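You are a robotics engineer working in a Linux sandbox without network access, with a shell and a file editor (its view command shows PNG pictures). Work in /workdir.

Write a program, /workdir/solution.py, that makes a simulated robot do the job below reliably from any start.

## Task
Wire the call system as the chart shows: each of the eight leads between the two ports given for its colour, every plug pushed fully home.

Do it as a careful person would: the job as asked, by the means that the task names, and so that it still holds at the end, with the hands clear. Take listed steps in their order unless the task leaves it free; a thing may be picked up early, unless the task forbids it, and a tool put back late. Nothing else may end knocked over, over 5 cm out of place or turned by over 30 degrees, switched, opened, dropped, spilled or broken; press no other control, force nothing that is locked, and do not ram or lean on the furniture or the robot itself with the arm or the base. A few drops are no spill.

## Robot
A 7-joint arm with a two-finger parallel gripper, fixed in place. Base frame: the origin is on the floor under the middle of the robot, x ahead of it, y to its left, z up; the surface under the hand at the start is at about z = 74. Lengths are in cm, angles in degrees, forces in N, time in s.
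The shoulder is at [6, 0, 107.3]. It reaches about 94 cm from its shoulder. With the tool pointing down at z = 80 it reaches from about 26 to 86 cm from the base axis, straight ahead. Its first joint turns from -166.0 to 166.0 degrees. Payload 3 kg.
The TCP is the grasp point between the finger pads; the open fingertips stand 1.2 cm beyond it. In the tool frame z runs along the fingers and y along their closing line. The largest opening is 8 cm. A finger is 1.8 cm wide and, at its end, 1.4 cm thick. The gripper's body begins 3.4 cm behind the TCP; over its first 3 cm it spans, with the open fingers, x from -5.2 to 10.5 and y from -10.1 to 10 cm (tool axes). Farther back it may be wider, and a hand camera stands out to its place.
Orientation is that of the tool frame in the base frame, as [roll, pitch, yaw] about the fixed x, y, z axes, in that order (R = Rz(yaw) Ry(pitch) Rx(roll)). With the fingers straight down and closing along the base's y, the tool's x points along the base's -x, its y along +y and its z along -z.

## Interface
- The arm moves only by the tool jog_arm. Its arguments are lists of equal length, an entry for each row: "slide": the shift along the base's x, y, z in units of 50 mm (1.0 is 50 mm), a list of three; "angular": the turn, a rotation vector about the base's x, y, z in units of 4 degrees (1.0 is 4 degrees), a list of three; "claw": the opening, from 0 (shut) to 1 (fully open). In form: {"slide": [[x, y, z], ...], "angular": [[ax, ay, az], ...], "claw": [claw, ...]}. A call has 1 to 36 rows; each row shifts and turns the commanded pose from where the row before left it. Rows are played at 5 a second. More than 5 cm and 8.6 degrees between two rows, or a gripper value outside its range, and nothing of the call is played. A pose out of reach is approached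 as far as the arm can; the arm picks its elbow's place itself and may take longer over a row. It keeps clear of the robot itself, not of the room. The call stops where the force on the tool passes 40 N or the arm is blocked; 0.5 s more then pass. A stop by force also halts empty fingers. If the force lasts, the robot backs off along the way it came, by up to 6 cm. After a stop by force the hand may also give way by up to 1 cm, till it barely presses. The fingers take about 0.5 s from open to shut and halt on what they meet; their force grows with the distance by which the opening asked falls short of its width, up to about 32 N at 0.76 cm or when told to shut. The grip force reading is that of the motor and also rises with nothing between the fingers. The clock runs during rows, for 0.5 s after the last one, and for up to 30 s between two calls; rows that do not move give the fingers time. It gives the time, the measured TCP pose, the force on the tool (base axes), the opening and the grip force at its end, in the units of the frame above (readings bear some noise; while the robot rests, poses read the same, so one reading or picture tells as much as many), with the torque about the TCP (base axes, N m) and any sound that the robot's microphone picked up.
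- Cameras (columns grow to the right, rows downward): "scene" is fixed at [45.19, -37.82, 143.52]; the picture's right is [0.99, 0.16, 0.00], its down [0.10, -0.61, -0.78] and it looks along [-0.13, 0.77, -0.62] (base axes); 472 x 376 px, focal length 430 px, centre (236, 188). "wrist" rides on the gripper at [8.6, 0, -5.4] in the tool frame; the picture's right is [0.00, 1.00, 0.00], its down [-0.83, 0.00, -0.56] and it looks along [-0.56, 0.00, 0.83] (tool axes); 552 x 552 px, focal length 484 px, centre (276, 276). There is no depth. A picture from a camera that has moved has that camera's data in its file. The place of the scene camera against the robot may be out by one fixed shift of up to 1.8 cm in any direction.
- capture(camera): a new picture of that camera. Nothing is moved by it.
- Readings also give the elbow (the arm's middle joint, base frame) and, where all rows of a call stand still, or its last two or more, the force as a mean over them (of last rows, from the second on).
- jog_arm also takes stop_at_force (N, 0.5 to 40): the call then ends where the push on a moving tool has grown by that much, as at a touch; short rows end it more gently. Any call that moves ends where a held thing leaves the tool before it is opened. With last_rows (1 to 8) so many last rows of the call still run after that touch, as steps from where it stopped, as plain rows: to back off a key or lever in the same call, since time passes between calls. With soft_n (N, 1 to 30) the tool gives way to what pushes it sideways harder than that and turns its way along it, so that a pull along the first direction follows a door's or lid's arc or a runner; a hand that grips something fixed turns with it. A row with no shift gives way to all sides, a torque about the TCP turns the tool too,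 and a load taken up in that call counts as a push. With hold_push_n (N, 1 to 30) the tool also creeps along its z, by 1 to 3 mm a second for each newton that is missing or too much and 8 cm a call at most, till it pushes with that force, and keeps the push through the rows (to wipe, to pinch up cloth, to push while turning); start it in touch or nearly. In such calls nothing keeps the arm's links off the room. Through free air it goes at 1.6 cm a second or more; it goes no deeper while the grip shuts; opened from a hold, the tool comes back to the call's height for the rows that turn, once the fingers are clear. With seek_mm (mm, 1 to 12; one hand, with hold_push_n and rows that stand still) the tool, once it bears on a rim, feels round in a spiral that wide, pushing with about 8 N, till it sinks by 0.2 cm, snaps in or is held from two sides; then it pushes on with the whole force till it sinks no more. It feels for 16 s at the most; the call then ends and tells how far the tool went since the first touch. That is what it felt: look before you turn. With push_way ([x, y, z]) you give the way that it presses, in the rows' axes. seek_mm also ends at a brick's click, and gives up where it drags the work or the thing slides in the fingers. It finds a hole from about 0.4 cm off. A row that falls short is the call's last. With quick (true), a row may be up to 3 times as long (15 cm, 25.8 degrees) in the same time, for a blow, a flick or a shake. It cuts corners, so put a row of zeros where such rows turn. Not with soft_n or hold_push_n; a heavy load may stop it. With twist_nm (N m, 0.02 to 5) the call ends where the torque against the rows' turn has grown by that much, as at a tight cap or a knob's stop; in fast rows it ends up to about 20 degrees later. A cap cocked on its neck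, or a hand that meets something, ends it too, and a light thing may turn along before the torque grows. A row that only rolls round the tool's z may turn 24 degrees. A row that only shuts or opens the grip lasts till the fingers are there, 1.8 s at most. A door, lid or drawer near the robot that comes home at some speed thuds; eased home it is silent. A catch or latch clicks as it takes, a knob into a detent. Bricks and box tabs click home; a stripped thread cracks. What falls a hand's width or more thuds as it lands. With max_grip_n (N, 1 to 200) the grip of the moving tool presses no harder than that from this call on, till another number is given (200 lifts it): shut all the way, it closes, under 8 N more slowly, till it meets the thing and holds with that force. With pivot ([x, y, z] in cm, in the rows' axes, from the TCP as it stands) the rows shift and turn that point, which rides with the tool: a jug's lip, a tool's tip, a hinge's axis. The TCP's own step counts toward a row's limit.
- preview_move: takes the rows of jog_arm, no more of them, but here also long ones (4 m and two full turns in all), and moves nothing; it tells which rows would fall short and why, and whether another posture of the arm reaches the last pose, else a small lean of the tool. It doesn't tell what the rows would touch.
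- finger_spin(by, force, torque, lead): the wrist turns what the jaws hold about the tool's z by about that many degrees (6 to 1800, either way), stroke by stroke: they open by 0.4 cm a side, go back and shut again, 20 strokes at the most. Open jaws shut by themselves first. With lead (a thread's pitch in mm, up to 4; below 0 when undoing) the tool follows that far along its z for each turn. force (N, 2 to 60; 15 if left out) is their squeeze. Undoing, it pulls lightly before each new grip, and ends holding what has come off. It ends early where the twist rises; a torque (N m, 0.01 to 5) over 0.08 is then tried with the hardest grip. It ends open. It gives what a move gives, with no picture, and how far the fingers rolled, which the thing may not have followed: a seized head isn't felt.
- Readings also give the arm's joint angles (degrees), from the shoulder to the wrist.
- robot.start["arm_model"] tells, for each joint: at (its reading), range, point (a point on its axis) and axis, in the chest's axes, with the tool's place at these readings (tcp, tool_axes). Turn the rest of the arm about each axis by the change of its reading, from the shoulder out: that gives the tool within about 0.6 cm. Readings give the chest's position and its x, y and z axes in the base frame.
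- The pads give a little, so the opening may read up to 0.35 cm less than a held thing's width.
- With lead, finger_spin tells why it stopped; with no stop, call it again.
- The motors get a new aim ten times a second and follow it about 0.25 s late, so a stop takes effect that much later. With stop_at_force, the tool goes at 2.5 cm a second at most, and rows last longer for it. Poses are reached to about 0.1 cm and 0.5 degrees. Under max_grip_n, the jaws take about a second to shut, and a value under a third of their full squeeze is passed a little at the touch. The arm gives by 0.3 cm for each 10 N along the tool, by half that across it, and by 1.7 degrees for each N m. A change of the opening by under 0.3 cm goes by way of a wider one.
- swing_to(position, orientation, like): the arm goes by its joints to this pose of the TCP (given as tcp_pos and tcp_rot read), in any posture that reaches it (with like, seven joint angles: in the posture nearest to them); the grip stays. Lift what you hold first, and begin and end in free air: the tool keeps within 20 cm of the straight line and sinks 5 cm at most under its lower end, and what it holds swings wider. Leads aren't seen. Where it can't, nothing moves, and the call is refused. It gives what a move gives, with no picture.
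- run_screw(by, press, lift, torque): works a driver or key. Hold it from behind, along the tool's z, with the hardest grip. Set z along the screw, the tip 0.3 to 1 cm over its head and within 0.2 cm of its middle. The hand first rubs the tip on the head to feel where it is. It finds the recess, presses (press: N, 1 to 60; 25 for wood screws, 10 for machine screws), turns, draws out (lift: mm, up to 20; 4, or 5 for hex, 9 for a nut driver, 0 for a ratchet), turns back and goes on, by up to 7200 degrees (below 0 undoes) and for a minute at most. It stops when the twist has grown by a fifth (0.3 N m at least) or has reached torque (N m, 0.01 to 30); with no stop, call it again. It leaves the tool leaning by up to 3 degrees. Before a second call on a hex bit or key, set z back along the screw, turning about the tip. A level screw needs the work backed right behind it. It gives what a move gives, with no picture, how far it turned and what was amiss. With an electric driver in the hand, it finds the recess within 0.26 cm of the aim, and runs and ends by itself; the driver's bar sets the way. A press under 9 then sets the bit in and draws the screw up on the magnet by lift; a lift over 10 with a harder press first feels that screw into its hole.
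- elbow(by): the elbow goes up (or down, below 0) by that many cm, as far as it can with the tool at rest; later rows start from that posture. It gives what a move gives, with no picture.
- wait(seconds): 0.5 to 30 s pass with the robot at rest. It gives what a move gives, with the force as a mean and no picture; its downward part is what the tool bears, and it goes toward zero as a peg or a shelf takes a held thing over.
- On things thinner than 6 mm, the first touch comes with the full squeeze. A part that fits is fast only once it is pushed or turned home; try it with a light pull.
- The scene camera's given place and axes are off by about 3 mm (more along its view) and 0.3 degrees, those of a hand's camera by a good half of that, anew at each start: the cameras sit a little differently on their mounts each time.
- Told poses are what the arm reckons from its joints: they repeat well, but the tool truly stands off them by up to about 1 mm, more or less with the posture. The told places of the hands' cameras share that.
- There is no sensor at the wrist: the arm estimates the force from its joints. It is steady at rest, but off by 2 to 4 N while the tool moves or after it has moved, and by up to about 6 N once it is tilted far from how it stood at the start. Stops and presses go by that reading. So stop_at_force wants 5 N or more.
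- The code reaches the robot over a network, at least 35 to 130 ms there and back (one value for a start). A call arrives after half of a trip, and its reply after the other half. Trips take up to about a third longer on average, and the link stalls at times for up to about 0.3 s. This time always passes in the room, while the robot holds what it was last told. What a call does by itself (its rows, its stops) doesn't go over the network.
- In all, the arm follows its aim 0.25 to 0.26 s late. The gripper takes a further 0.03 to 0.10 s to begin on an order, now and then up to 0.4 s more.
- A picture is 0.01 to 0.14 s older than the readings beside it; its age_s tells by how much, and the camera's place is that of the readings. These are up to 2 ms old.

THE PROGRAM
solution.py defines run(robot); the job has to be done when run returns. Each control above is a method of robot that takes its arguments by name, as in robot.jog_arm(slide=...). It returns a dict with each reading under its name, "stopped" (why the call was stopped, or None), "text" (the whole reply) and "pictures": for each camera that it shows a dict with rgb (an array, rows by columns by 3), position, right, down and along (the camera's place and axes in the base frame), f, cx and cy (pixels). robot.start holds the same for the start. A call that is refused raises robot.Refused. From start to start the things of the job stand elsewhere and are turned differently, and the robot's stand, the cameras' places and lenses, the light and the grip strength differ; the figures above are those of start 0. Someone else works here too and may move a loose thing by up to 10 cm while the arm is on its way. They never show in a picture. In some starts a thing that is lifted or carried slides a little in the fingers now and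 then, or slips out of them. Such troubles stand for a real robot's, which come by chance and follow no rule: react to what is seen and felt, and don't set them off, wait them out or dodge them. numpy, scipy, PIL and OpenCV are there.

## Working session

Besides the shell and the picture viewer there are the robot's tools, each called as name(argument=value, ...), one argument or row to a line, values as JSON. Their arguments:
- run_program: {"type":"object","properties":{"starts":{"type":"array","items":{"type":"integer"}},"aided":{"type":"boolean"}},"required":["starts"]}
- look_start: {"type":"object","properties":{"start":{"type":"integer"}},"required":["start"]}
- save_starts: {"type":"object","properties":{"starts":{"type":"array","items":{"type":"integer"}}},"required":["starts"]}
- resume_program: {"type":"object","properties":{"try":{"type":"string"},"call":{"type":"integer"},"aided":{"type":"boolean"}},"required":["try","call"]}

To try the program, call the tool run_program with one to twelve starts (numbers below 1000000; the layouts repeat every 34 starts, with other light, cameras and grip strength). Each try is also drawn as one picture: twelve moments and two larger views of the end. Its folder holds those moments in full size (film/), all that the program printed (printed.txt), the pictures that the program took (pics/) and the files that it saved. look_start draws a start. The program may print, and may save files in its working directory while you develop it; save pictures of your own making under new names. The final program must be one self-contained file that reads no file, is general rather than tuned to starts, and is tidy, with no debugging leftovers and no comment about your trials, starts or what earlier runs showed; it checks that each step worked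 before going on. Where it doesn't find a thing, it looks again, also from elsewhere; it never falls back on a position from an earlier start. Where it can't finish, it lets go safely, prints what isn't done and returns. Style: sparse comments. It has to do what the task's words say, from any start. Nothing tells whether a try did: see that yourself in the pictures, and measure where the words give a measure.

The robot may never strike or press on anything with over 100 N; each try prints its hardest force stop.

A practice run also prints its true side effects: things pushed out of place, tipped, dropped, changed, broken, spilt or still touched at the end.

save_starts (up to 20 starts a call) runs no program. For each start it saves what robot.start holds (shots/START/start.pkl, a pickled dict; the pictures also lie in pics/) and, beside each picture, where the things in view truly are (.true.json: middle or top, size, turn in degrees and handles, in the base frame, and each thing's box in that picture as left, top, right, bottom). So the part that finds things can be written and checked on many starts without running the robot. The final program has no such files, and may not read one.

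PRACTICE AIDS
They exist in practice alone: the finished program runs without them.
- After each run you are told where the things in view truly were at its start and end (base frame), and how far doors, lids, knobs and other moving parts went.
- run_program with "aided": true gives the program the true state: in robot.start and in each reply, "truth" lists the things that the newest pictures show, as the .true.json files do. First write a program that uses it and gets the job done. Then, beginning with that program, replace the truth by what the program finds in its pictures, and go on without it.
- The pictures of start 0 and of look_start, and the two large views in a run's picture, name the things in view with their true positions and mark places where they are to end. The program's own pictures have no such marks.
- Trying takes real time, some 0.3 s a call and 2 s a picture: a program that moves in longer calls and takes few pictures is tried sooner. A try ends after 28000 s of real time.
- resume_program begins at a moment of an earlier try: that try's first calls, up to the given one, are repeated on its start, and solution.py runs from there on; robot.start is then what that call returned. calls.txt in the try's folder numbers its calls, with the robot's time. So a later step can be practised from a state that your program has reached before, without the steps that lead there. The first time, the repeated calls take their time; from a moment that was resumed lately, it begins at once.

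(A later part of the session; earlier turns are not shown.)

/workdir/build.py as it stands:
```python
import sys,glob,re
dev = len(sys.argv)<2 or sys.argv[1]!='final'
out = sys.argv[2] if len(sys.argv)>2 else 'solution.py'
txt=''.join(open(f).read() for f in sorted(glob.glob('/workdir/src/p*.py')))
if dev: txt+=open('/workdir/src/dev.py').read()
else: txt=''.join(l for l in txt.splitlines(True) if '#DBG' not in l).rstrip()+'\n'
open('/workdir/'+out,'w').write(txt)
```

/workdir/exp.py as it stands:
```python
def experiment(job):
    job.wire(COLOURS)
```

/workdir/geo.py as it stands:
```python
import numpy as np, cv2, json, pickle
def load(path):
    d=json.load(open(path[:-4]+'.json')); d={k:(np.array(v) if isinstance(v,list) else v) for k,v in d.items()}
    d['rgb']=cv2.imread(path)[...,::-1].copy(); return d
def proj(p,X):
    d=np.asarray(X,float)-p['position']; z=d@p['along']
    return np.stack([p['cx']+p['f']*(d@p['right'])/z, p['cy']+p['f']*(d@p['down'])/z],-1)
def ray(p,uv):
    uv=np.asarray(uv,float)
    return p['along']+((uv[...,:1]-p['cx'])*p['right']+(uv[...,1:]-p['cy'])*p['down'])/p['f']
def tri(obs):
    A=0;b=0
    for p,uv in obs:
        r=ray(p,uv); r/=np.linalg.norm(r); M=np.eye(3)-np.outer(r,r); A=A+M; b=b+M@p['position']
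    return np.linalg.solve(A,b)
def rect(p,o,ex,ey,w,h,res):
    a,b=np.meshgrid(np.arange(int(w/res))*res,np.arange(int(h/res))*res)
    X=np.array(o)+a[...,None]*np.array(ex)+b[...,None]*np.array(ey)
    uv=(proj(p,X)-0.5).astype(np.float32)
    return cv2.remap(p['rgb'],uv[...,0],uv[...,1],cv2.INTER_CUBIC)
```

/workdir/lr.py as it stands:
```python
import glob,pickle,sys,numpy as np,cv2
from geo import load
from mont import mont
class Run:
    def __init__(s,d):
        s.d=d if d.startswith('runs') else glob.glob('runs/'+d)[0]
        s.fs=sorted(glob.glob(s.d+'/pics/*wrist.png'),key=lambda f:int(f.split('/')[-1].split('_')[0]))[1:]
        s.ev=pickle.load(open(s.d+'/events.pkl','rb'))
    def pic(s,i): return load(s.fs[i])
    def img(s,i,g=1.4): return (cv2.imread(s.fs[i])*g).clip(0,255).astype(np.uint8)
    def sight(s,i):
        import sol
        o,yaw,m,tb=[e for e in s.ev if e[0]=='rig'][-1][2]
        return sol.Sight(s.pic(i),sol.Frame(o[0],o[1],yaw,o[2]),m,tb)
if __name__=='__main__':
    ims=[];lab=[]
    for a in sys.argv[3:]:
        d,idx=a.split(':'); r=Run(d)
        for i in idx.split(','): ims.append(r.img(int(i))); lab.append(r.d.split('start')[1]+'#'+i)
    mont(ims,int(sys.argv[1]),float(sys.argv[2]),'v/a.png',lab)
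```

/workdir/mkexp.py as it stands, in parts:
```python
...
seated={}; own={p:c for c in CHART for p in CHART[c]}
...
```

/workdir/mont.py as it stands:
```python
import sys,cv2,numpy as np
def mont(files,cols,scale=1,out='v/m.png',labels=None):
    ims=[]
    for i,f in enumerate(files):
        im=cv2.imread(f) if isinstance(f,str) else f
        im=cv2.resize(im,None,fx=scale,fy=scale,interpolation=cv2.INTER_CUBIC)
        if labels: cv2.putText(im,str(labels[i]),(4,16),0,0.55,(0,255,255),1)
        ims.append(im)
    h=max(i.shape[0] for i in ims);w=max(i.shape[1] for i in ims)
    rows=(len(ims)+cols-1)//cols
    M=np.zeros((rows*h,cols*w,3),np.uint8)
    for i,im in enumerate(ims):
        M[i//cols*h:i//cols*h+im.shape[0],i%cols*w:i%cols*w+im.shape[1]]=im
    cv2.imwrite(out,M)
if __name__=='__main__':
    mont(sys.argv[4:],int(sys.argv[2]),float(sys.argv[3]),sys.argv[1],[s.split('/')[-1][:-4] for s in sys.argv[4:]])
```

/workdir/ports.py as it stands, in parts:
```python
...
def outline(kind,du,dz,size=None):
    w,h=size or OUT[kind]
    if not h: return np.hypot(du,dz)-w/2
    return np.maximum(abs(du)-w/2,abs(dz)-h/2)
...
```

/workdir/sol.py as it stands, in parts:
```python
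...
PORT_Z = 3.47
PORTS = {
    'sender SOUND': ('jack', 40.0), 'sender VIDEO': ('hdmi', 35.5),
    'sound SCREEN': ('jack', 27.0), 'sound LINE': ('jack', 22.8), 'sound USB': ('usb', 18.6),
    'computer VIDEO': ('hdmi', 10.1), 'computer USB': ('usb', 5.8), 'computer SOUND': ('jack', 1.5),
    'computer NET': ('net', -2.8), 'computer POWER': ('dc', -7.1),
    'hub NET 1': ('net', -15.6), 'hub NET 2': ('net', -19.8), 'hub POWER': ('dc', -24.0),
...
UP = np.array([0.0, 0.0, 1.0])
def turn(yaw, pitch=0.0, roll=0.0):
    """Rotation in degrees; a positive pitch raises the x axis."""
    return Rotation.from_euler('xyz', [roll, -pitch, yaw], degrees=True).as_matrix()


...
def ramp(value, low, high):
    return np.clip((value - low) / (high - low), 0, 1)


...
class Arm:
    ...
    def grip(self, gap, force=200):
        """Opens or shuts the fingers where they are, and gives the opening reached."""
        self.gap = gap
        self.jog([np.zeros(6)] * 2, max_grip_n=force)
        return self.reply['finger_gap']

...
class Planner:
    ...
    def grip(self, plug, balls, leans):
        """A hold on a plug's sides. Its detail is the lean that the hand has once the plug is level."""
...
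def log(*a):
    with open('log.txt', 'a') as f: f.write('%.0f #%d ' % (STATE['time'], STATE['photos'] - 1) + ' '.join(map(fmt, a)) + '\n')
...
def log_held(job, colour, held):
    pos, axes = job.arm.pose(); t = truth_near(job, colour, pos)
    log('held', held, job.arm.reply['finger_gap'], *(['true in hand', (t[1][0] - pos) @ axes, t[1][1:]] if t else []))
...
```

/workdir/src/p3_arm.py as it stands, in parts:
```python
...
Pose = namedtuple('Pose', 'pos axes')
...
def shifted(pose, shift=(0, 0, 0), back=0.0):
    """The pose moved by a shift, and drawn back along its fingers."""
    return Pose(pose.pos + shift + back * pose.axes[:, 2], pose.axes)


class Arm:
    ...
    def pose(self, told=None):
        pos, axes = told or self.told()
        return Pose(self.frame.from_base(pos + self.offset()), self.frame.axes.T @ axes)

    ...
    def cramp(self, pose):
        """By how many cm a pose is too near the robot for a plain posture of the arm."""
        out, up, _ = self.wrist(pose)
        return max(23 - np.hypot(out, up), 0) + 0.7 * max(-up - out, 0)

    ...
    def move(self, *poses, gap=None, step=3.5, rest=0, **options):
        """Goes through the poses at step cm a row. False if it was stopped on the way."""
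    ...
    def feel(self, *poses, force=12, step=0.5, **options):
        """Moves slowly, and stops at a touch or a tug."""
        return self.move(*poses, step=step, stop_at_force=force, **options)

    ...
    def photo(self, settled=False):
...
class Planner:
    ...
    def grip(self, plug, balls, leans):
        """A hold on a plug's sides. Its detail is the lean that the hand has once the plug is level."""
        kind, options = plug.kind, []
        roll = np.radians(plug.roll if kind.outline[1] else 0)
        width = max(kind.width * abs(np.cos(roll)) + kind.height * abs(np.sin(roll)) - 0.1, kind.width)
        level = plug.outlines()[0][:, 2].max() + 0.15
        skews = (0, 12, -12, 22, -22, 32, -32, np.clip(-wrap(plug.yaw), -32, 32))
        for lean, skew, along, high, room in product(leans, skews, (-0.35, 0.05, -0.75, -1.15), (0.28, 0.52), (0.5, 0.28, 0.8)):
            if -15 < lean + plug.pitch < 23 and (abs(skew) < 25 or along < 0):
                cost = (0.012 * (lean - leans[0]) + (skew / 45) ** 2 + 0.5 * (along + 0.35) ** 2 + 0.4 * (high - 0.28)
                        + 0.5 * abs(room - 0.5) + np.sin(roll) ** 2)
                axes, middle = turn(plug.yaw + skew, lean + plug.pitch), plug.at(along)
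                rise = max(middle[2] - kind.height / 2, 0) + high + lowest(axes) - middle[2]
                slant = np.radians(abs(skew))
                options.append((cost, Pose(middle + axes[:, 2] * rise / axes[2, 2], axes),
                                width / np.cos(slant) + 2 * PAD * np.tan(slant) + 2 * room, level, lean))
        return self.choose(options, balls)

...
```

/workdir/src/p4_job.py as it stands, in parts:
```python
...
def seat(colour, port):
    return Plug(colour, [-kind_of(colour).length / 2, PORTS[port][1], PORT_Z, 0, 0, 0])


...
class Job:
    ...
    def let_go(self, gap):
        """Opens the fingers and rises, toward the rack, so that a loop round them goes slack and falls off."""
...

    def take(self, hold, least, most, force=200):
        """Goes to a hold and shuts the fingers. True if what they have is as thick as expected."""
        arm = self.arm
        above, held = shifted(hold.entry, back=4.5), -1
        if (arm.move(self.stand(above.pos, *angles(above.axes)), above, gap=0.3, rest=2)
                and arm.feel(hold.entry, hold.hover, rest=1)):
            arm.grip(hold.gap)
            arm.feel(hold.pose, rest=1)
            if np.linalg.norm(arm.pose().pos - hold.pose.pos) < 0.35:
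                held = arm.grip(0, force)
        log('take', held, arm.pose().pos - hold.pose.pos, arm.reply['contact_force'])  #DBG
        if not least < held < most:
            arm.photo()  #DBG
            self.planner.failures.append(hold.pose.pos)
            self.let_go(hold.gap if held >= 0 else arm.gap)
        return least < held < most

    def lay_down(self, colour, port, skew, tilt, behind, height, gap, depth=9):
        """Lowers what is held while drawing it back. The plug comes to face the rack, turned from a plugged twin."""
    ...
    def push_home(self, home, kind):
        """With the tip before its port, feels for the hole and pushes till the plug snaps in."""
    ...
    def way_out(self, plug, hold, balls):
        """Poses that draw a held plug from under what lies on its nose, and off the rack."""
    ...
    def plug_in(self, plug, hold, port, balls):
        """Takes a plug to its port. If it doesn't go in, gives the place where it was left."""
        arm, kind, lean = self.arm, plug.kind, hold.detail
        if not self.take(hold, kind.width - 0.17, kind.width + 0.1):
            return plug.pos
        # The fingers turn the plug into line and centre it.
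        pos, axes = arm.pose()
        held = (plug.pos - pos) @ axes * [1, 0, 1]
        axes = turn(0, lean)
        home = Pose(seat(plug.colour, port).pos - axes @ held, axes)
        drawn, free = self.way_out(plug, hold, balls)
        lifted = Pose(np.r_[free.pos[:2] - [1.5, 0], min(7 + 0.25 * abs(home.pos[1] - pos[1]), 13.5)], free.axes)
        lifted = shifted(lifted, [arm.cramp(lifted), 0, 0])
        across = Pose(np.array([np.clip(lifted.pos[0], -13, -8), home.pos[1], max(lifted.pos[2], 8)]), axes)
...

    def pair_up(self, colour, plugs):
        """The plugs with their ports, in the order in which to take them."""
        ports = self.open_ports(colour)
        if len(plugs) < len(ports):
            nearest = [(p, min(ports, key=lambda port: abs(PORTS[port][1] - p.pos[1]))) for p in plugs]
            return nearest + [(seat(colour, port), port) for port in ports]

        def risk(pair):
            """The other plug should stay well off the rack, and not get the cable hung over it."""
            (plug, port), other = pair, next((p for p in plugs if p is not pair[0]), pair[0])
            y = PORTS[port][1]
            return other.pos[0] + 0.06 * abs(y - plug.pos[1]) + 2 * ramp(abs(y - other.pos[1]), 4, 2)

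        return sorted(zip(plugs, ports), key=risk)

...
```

```bash
cd /workdir; cp -r src src_v4; python3 - <<'EOF'
import re
p='src/p4_job.py'; s=open(p).read()
old=s[s.index("        if not self.take(hold, kind.width - 0.17, kind.width + 0.1):\n            return plug.pos\n        # The fingers turn"):s.index("    def pair_up")]
new='''        if not self.take(hold, kind.height - 0.17, kind.width + 0.1):
            return plug.pos
        # The fingers turn the plug into line and centre it. One that stands on edge is only laid down before its port.
        (pos, axes), thickness = arm.pose(), arm.reply['finger_gap']
        held, on_edge = (plug.pos - pos) @ axes * [1, 0, 1], thickness < kind.width - 0.17
        axes = turn(0, lean)
        home = Pose(seat(plug.colour, port).pos - axes @ held, axes)
        drawn, free = self.way_out(plug, hold, balls)
        lifted = Pose(np.r_[free.pos[:2] - [1.5, 0], min(7 + 0.25 * abs(home.pos[1] - pos[1]), 13.5)], free.axes)
        lifted = shifted(lifted, [arm.cramp(lifted), 0, 0])
        across = Pose(np.array([np.clip(lifted.pos[0], -13, -8), home.pos[1], max(lifted.pos[2], 8)]), axes)
        approach = [] if on_edge else [shifted(home, [-4.5, 0, 3.5]), shifted(home, [-kind.tip - 1.5, 0, 1])]
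        carried = arm.feel(drawn, free, lifted, across, *approach, rest=2, force=10)
        arm.photo()  #DBG
        log_held(self, plug.colour, held)  #DBG
        if abs(arm.reply['finger_gap'] - thickness) > 0.25:
            log('LOST')  #DBG
            self.let_go(hold.gap)
            return arm.pose().pos
        if carried and not on_edge:
            arm.move(shifted(home, [-kind.tip - 0.8, 0, 0]), shifted(home, [-kind.tip - 0.5, 0, 0]), step=1, rest=1)
            if self.push_home(home, kind):
                self.seated[port] = plug.colour
                log('SEATED', port, len(self.seated))  #DBG
                self.let_go(kind.width + 1.1)
                return None
            arm.photo()  #DBG
            clear = shifted(arm.pose(), [-kind.tip - 1.5, 0, 0])
            arm.move(clear, shifted(clear, [-2, 0, 3.5]), step=0.8)
        height = home.pos[2] - PORT_Z + kind.height / 2 + 0.3 + 1.3 * on_edge
        return self.lay_down(plug.colour, port, 0, lean, 0.5, height, kind.width + 1.1)

'''
s=s.replace(old,new)
old=s[s.index('            """The other plug should stay well off the rack'):s.index("        return sorted(zip(plugs, ports), key=risk)")]
new='''            """The other plug should stay well off the rack, and not get the cable hung or carried over it."""
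            (plug, port), other = pair, next((p for p in plugs if p is not pair[0]), pair[0])
            y = PORTS[port][1]
            beyond = (y - other.pos[1]) * np.sign(other.pos[1] - plug.pos[1])
            return other.pos[0] + 0.06 * abs(y - plug.pos[1]) + 2 * ramp(beyond, -4, -2) + 3 * ramp(beyond, 0, 4)

'''
s=s.replace(old,new)
open(p,'w').write(s)
p='src/p3_arm.py'; s=open(p).read()
s=s.replace("+ 0.5 * abs(room - 0.5) + np.sin(roll) ** 2)","+ 0.5 * abs(room - 0.5) + 0.3 * np.sin(roll) ** 2)")
open(p,'w').write(s)
EOF
python3 mkexp.py 024_start4 790; grep -n "white" runs/024_start4/log.txt | head -8
```

```text
['347', '785.6', 's', 'jog_arm'] 15
3:41 #13 order (yellow orange red blue pink purple green white)
102:738 #84 find white 1 (([-12.55 41.22 0.62 -7.63] 0.92) ([-13.05 36.85 0.59 -8.64] 0.84))
103:745 #87 inspect white [-12.55 41.23 0.50 -7.82 -3.68 0.39] 0.86 
109:796 #89 find white 1 (([-14.95 38.03 0.56 86.21] 0.87))
110:802 #92 inspect white [-15.13 38.15 0.99 92.49 11.70 36.88] 0.73 
113:834 #94 find white 1 (([-15.07 38.42 0.54 90.86] 0.78))
114:840 #97 inspect white [-15.33 38.43 1.35 97.32 8.70 36.42] 0.80 
117:868 #99 find white 1 (([-15.45 38.47 0.57 96.17] 0.82))
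```

resume_program(
  try="024_start4",
  call=347,
)

```text
start 4: the program ran to its end; ended at 1344 s after 291 calls; force stops 0; side effects: none; picture: runs/025_start4/film.png
truly, at the start (base frame, cm): white lead middle [2.3, 53.6, 74.3]; white plug middle [10.5, 62.4, 74.6], turned -53.0 degrees; white plug middle [13.1, 58.9, 74.6], turned -53.0 degrees; pink lead middle [11.8, 40.5, 74.3]; pink plug middle [18.1, 51.1, 74.6], turned -41.0 degrees; pink plug middle [21.4, 48.2, 74.6], turned -41.0 degrees; purple lead middle [20.7, 39.4, 74.3]; purple plug middle [28.0, 48.9, 74.6], turned -48.0 degrees; purple plug middle [31.0, 45.6, 74.6], turned -48.0 degrees; green lead middle [29.7, 32.4, 74.3]; green plug middle [36.8, 42.3, 74.6], turned -46.0 degrees; green plug middle [39.9, 39.2, 74.6], turned -46.0 degrees; red lead middle [35.7, 20.3, 74.3]; red plug middle [40.8, 30.9, 74.6], turned -42.0 degrees; red plug middle [44.8, 28.5, 74.6], turned -35.0 degrees; blue lead middle [41.3, 21.1, 74.3]
truly, at the end (base frame, cm): white lead middle [31.9, 42.1, 76.4]; white plug middle [34.3, 54.3, 77.5], turned -45.0 degrees; white plug middle [43.4, 45.2, 77.4], turned 135.0 degrees; pink lead middle [16.0, 56.5, 75.6]; pink plug middle [19.4, 69.6, 77.5], turned -45.0 degrees; pink plug middle [28.6, 60.4, 77.5], turned -45.0 degrees; purple lead middle [24.4, 50.4, 75.8]; purple plug middle [22.4, 66.2, 77.5], turned -45.0 degrees; purple plug middle [40.3, 48.3, 77.5], turned -45.0 degrees; green lead middle [31.5, 42.2, 75.7]; green plug middle [31.5, 57.4, 77.5], turned -45.0 degrees; green plug middle [46.6, 42.4, 77.5], turned -45.0 degrees; red lead middle [54.2, 20.3, 76.2]; red plug middle [52.5, 36.1, 77.5], turned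 -45.0 degrees; red plug middle [69.7, 18.9, 77.5], turned -46.0 degrees; blue lead middle [45.8, 26.7, 75.7]
```

```bash
cd /workdir; cat runs/025_start4/log.txt | grep -v "^0 " | cut -c1-220 | head -120
```

```text
794 #2 find white 3 (([-14.83 38.12 0.35 84.80] 0.68))
801 #5 inspect white [-15.10 38.04 1.19 86.79 3.73 54.39] 0.83 
801 #5 grip 0.55 rel [-1.05 1.15 0.72] skew -12.00 gap 3.23 lean 13 entry [0.00 0.00]
812 #5 take 1.05 [-0.01 -0.07 0.02] (2.40 -1.10 1.80)
832 #6 held [0.77 0.00 -1.60] 1.05
832 #6 spot -20.00 5.00 hand [-20.45 5.21 3.58] [-25.00 13.00] 0.29
862 #10 find white 3 (([-28.48 13.29 0.65 137.32] 0.86))
868 #13 inspect white [-28.40 13.30 0.80 136.56 -0.78 -24.79] 0.90 
868 #13 grip 0.05 rel [-0.45 -0.40 0.87] skew 0.00 gap 2.86 lean 6 entry [0.00 0.00]
881 #13 take 1.80 [-0.00 -0.00 0.11] (3.20 -1.20 0.70)
900 #16 find white 2 (([-29.03 13.62 0.56 141.10] 0.86))
908 #19 inspect white [-28.46 13.31 0.78 138.09 2.24 -24.27] 0.91 
908 #19 grip 0.71 rel [-1.26 -0.57 1.27] skew 0.00 gap 2.85 lean 20 entry [0.00 0.00]
921 #19 take 1.80 [0.01 -0.01 -0.08] (3.80 -1.20 1.40)
933 #20 SWING (46.60 -19.20 14.10 148.30 6.20 50.30 11.20)
940 #22 find white 2 (([-28.96 13.63 0.54 139.21] 0.81))
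947 #25 inspect white [-28.44 13.30 0.78 138.20 2.22 -23.36] 0.91 
947 #25 grip 0.88 rel [-0.06 -0.40 0.92] skew 0.00 gap 2.84 lean 6 entry [0.00 0.00]
961 #25 take 1.83 [-0.07 -0.05 0.05] (4.60 -0.50 0.10)
980 #28 find white 2 (([-29.09 13.48 0.58 141.94] 0.85))
987 #31 inspect white [-28.51 13.19 0.79 139.28 1.79 -24.98] 0.91 
987 #31 grip 1.37 rel [-1.57 -0.48 1.04] skew 0.00 gap 2.86 lean 20 entry [0.00 0.00]
993 #34 pinch 0.06 [-26.54 11.49 1.28] [139.28 0.00] gap 1.50 head/behind (139.28 2.60) entry [0.00 0.00]
1007 #34 take 0.63 [0.09 -0.01 0.04] (2.50 0.10 -0.10)
1008 #34 spot -26.00 6.00 hand [-28.36 7.10 1.35] [-25.00 -0.00] 1.35
1029 #36 find white 1 (([-27.42 7.88 0.60 57.30] 0.76))
1036 #39 inspect white [-27.38 7.90 0.71 54.54 -3.15 -14.72] 0.83 
1036 #39 grip 0.22 rel [-0.45 -0.25 0.94] skew 0.00 gap 2.75 lean 6 entry [1.82 1.05]
1046 #39   !move [-27.72 7.35 2.42] None (2.20 -1.40 1.10) stopped in row 3: the force on the tool changed by as much as was asked; the commanded pose now lies on the row's line, as far along as the tool got
1046 #39 take -1 [-0.08 -0.17 0.85] (2.20 -1.40 1.10)
1063 #42 find white 2 (([-28.37 7.57 0.64 71.80] 0.65))
1070 #45 inspect white [-28.29 7.66 0.71 71.03 -0.71 -14.82] 0.84 
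1070 #45 grip 0.37 rel [-0.45 -0.25 0.94] skew 0.00 gap 2.75 lean 6 entry [0.00 0.00]
1082 #45 take 1.56 [0.01 0.01 0.10] (1.30 -0.10 -0.40)
1096 #46 held [0.32 0.00 -1.11] 1.50
1108 #46 insert False [-0.91 0.34 -0.47] it sank and bears again, or is h
1109 #46   push False [-0.93 0.34 -0.45] (-9.30 -11.90 4.50)
1110 #46   push False [-0.94 0.34 -0.46] (-20.20 -24.30 9.20)
1113 #47 spot -13.00 0.00 hand [-13.45 0.21 1.97] [-25.00 6.00] 0.42
1122 #47   !move [-12.11 0.17 4.21] None (1.70 -0.20 0.90) stopped in row 4: the force on the tool changed by as much as was asked; the commanded pose now lies on the row's line, as far along as the tool got
1124 #48   !move [-12.06 0.27 4.13] None (-0.50 -2.20 5.60) stopped in row 3: the force on the tool changed by as much as was asked; the commanded pose now lies on the row's line, as far along as the tool got
1137 #49 find white 1 (([-12.40 0.50 0.55 76.73] 0.77))
1143 #52 inspect white [-12.79 0.41 1.31 68.04 -21.07 99.52] 0.75 
1143 #52 grip 0.38 rel [-0.58 0.97 -0.16] skew 0.00 gap 2.60 lean 13 entry [0.00 0.00]
1154 #52 take 1.11 [0.04 -0.06 0.01] (2.60 -1.20 0.10)
1160 #53 held [0.38 0.00 -1.08] 1.11
1160 #53 spot -11.00 10.00 hand [-11.45 10.21 3.17] [-25.00 13.00] 0.77
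1181 #55 find white 1 (([-13.19 10.71 0.59 28.79] 0.92))
1187 #58 inspect white [-13.16 10.78 0.71 27.90 -5.89 8.35] 0.82 
1187 #58 grip 0.01 rel [-0.45 0.14 0.96] skew 0.00 gap 2.66 lean 6 entry [0.00 0.00]
1198 #58 take 1.80 [-0.04 0.03 -0.01] (3.00 -0.90 -0.40)
1212 #60 find white 1 (([-13.32 10.73 0.60 29.67] 0.89))
1218 #63 inspect white [-13.21 10.79 0.64 27.47 -7.18 2.70] 0.78 
1218 #63 grip 0.63 rel [-0.04 0.04 0.89] skew 0.00 gap 2.60 lean 6 entry [0.00 0.00]
1229 #63 take 1.83 [0.05 0.03 -0.00] (2.70 0.60 1.00)
1243 #65 find white 1 (([-13.46 10.58 0.60 29.08] 0.90))
1249 #68 inspect white [-13.37 10.64 0.68 27.20 -7.00 7.49] 0.77 
1249 #68 grip 0.63 rel [-1.25 0.13 0.96] skew 0.00 gap 2.64 lean 6 entry [0.00 0.00]
1260 #68 take 1.80 [0.01 0.05 0.07] (2.10 -1.00 1.70)
1274 #70 find white 1 (([-13.38 10.62 0.59 27.69] 0.91))
1280 #73 inspect white [-13.53 10.70 0.86 28.23 -3.11 11.72] 0.82 
1280 #73 grip 1.05 rel [-1.04 0.25 1.22] skew 0.00 gap 2.71 lean 13 entry [0.00 0.00]
1286 #76 pinch 0.56 [-17.10 8.99 1.90] [14.41 18.00] gap 1.70 head/behind (14.41 4.10) entry [0.00 0.00]
1297 #76 take 1.50 [0.04 -0.01 0.02] (4.40 -2.10 0.30)
1307 #77 held [0.70 0.00 -1.45] 1.50
1313 #77 insert True [0.02 -0.04 -0.16] it sank and bears again, or is h
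1313 #77 SEATED computer USB 16
1325 #78 seat sender SOUND [-0.22 0.04 -0.00] 0.65
1325 #78 seat sender VIDEO [0.15 0.04 -0.00] 0.75
1327 #79 seat sound SCREEN [-0.25 0.03 0.00] 0.64
1327 #79 seat sound LINE [0.02 0.01 0.00] 0.64
1327 #79 seat sound USB [0.26 -0.05 -0.00] 0.74
1330 #80 seat computer POWER [0.13 -0.01 -0.00] 0.66
1330 #80 seat computer NET [0.15 -0.01 -0.00] 0.71
1330 #80 seat computer VIDEO [0.13 0.05 0.00] 0.76
1330 #80 seat computer SOUND [0.03 0.06 -0.00] 0.65
1330 #80 seat computer USB [-0.09 -0.04 -0.00] 0.74
1333 #81 seat hub NET 2 [0.06 0.02 0.00] 0.70
1333 #81 seat hub POWER [0.05 -0.00 -0.00] 0.65
1333 #81 seat hub NET 1 [0.16 0.05 -0.00] 0.72
1336 #82 seat power NET [0.10 0.00 -0.00] 0.74
1336 #82 seat power OUT 2 [-0.13 0.02 -0.00] 0.65
1336 #82 seat power OUT 1 [0.09 0.06 -0.00] 0.66
```

```bash
cd /workdir; awk '$2>1190 && $2<1203' runs/025_start4/calls.txt; head -3 runs/025_start4/calls.txt; python3 lr.py 4 0.7 025_start4:0,6,7,11,13,14,55,57,58,59,75,76
```

```text
549 1190.7 s jog_arm
550 1193.7 s jog_arm
551 1194.9 s jog_arm
552 1196.3 s jog_arm
553 1197.5 s jog_arm
554 1197.6 s capture
555 1198.7 s jog_arm
1 4.2 s jog_arm
2 6.4 s jog_arm
3 6.6 s capture
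```

View /workdir/v/a.png

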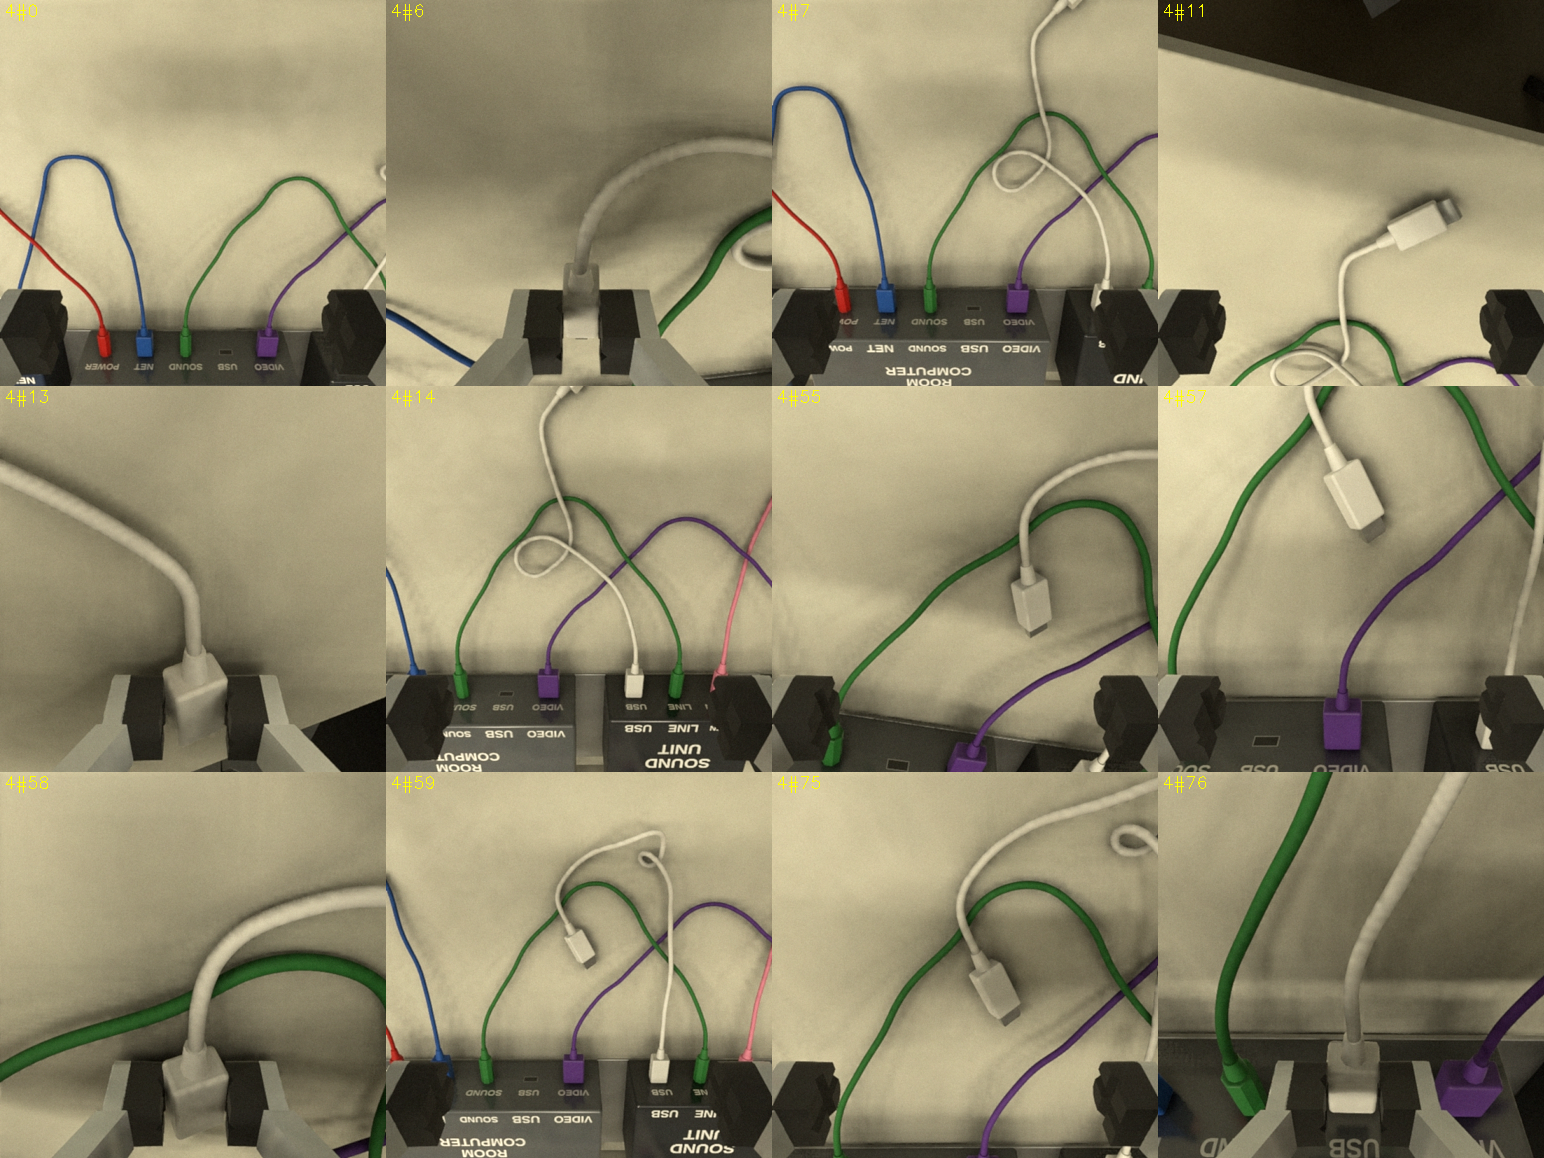

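```bash
cd /workdir; cat > exp_press.py <<'EOF'
def experiment(job):
    arm = job.arm; arm.gap = 0
    log('gap', arm.reply['finger_gap'], arm.pose().pos)
    start = arm.pose()
    for force in (3,):
        log('light', arm.grip(0, force))
        arm.feel(shifted(start, -0.45 * UP), force=8, step=0.15, rest=1)
        log('down', arm.reply['finger_gap'], arm.pose().pos, arm.reply['contact_force']); arm.photo()
        log('full', arm.grip(0)); arm.photo()
        arm.feel(start)
        log('up', arm.reply['finger_gap'], arm.pose().pos); arm.photo()
EOF
python3 mkexp.py 025_start4 1197.55 exp_press.py
```

```text
['553', '1197.5', 's', 'jog_arm'] 15
```

resume_program(
  try="025_start4",
  call=553,
)

```text
start 4: the program ran to its end; ended at 1208 s after 7 calls; force stops 1, the hardest at 40 N; side effects: white lead is still touched; picture: runs/026_start4/film.png
truly, at the start (base frame, cm): white lead middle [2.3, 53.6, 74.3]; white plug middle [10.5, 62.4, 74.6], turned -53.0 degrees; white plug middle [13.1, 58.9, 74.6], turned -53.0 degrees; pink lead middle [11.8, 40.5, 74.3]; pink plug middle [18.1, 51.1, 74.6], turned -41.0 degrees; pink plug middle [21.4, 48.2, 74.6], turned -41.0 degrees; purple lead middle [20.7, 39.4, 74.3]; purple plug middle [28.0, 48.9, 74.6], turned -48.0 degrees; purple plug middle [31.0, 45.6, 74.6], turned -48.0 degrees; green lead middle [29.7, 32.4, 74.3]; green plug middle [36.8, 42.3, 74.6], turned -46.0 degrees; green plug middle [39.9, 39.2, 74.6], turned -46.0 degrees; red lead middle [35.7, 20.3, 74.3]; red plug middle [40.8, 30.9, 74.6], turned -42.0 degrees; red plug middle [44.8, 28.5, 74.6], turned -35.0 degrees; blue lead middle [41.3, 21.1, 74.3]
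truly, at the end (base frame, cm): white lead middle [34.2, 39.3, 75.4]; white plug middle [34.3, 54.3, 77.5], turned -45.0 degrees; white plug middle [39.1, 27.2, 74.9], turned 53.0 degrees; pink lead middle [16.0, 56.6, 75.6]; purple lead middle [24.4, 50.5, 75.7]; purple plug middle [40.3, 48.3, 77.5], turned -45.0 degrees; green lead middle [31.4, 42.6, 75.4]; green plug middle [46.6, 42.4, 77.5], turned -45.0 degrees; red lead middle [54.2, 20.3, 76.1]; red plug middle [52.5, 36.1, 77.5], turned -45.0 degrees; red plug middle [69.7, 18.9, 77.5], turned -46.0 degrees; blue lead middle [45.8, 26.6, 75.9]; blue plug middle [49.6, 39.3, 77.5], turned -45.0 degrees; blue plug middle [58.7, 30.2, 77.5], turned -45.0 degrees; orange lead middle [61.5, 12.3, 76.2]; orange plug middle [64.5, 24.2, 77.5], turned 135.0 degrees
```

```bash
cd /workdir; cat runs/026_start4/log.txt | grep -v "SEATED" | cut -c1-220 | head -120
```

```text
0 #-1 calibrated [0.02 -0.05 0.00]
0 #-1 gap 0.00 [-13.18 11.26 1.73]
1204 #-1 light 0.00
1206 #-1   !move [-13.16 11.26 1.71] None (2.60 -1.30 3.40) stopped in row 3: the force on the tool changed by as much as was asked; the commanded pose now lies on the row's line, as far along as the tool got
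1206 #-1 down 0.00 [-13.16 11.26 1.71] (2.60 -1.30 3.40)
1207 #0 full 0.00
1208 #1 up 0.00 [-13.26 11.28 1.73]
```

```bash
cd /workdir; python3 - <<'EOF'
p='src/p4_job.py'; s=open(p).read()
s=s.replace('''    def take(self, hold, least, most, force=200):
        """Goes to a hold and shuts the fingers. True if what they have is as thick as expected."""''','''    def take(self, hold, least, most, force=200, diagonal=0.0):
        """Goes to a hold and shuts the fingers. True if what they have is as thick as expected."""''')
s=s.replace('''                held = arm.grip(0, force)
        log('take\'''','''                held = arm.grip(0, force)
        if most < held < diagonal:
            # A plug caught by two corners turns flat when it is pressed on the table in a light grip.
            log('diagonal', held, arm.grip(0, 3))  #DBG
            arm.grip(0, 3)
            arm.feel(shifted(arm.pose(), -0.6 * UP), force=9, step=0.15, rest=1)
            log('pressed', arm.reply['finger_gap'], arm.pose().pos - hold.pose.pos, arm.reply['contact_force'])  #DBG
            held = arm.grip(0, force)
        log('take\'''')
s=s.replace("if not self.take(hold, kind.height - 0.17, kind.width + 0.1):","if not self.take(hold, kind.height - 0.17, kind.width + 0.1, diagonal=np.hypot(kind.width, kind.height) * bool(kind.outline[1])):")
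open(p,'w').write(s)
EOF
python3 mkexp.py 024_start4 790
```

```text
['347', '785.6', 's', 'jog_arm'] 15
```

resume_program(
  try="024_start4",
  call=347,
)

```text
start 4: the program ran to its end; ended at 937 s after 68 calls; force stops 0; side effects: none; picture: runs/027_start4/film.png
truly, at the start (base frame, cm): white lead middle [2.3, 53.6, 74.3]; white plug middle [10.5, 62.4, 74.6], turned -53.0 degrees; white plug middle [13.1, 58.9, 74.6], turned -53.0 degrees; pink lead middle [11.8, 40.5, 74.3]; pink plug middle [18.1, 51.1, 74.6], turned -41.0 degrees; pink plug middle [21.4, 48.2, 74.6], turned -41.0 degrees; purple lead middle [20.7, 39.4, 74.3]; purple plug middle [28.0, 48.9, 74.6], turned -48.0 degrees; purple plug middle [31.0, 45.6, 74.6], turned -48.0 degrees; green lead middle [29.7, 32.4, 74.3]; green plug middle [36.8, 42.3, 74.6], turned -46.0 degrees; green plug middle [39.9, 39.2, 74.6], turned -46.0 degrees; red lead middle [35.7, 20.3, 74.3]; red plug middle [40.8, 30.9, 74.6], turned -42.0 degrees; red plug middle [44.8, 28.5, 74.6], turned -35.0 degrees; blue lead middle [41.3, 21.1, 74.3]
truly, at the end (base frame, cm): white lead middle [31.8, 42.5, 77.2]; white plug middle [34.3, 54.3, 77.5], turned -45.0 degrees; white plug middle [43.4, 45.2, 77.5], turned 135.0 degrees; pink lead middle [15.9, 56.6, 75.7]; pink plug middle [19.4, 69.6, 77.5], turned -45.0 degrees; pink plug middle [28.6, 60.4, 77.5], turned -45.0 degrees; purple lead middle [24.5, 50.4, 75.9]; purple plug middle [22.4, 66.2, 77.5], turned -45.0 degrees; purple plug middle [40.3, 48.3, 77.5], turned -45.0 degrees; green lead middle [31.5, 42.2, 75.8]; green plug middle [31.5, 57.4, 77.5], turned -45.0 degrees; green plug middle [46.6, 42.4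, 77.5], turned -45.0 degrees; red lead middle [54.2, 20.3, 76.2]; red plug middle [52.5, 36.1, 77.5], turned -45.0 degrees; red plug middle [69.7, 18.9, 77.5], turned -46.0 degrees; blue lead middle [45.8, 26.7, 75.7]
```

```bash
cd /workdir; cat runs/027_start4/log.txt | grep -v "^0 \| seat " | cut -c1-200 | head -120
```

```text
794 #2 find white 3 (([-15.78 36.53 2.28 90.36] 0.77))
801 #5 inspect white [-15.10 38.14 1.17 87.93 3.91 48.21] 0.77 
801 #5 grip 0.49 rel [-0.05 0.72 0.73] skew 22.00 gap 3.73 lean 6 entry [0.00 0.00]
813 #5 take 1.08 [0.01 -0.00 0.04] (2.00 -2.70 0.30)
834 #6 held [-0.04 0.00 -1.07] 1.08
834 #6 spot -20.00 5.00 hand [-20.45 5.21 3.27] [-25.00 6.00] 0.29
860 #8 find white 1 (([-26.45 4.43 0.60 -92.83] 0.93))
866 #11 inspect white [-26.48 4.57 0.75 -94.38 7.14 -8.98] 0.84 
866 #11 grip 0.08 rel [-0.46 -0.22 1.05] skew 12.00 gap 3.09 lean 6 entry [0.00 0.00]
878 #11 take 1.53 [0.03 -0.03 0.02] (1.90 0.10 1.60)
893 #12 held [0.31 -0.00 -1.13] 1.53
901 #12 insert True [-0.13 -0.04 -0.03] it sank and bears again, or is h
901 #12 SEATED computer USB 16
911 #12 SWING (24.90 -23.30 27.90 149.90 13.40 51.60 -2.40)
```

```bash
cd /workdir; python3 build.py dev
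```

```text
(no output)
```

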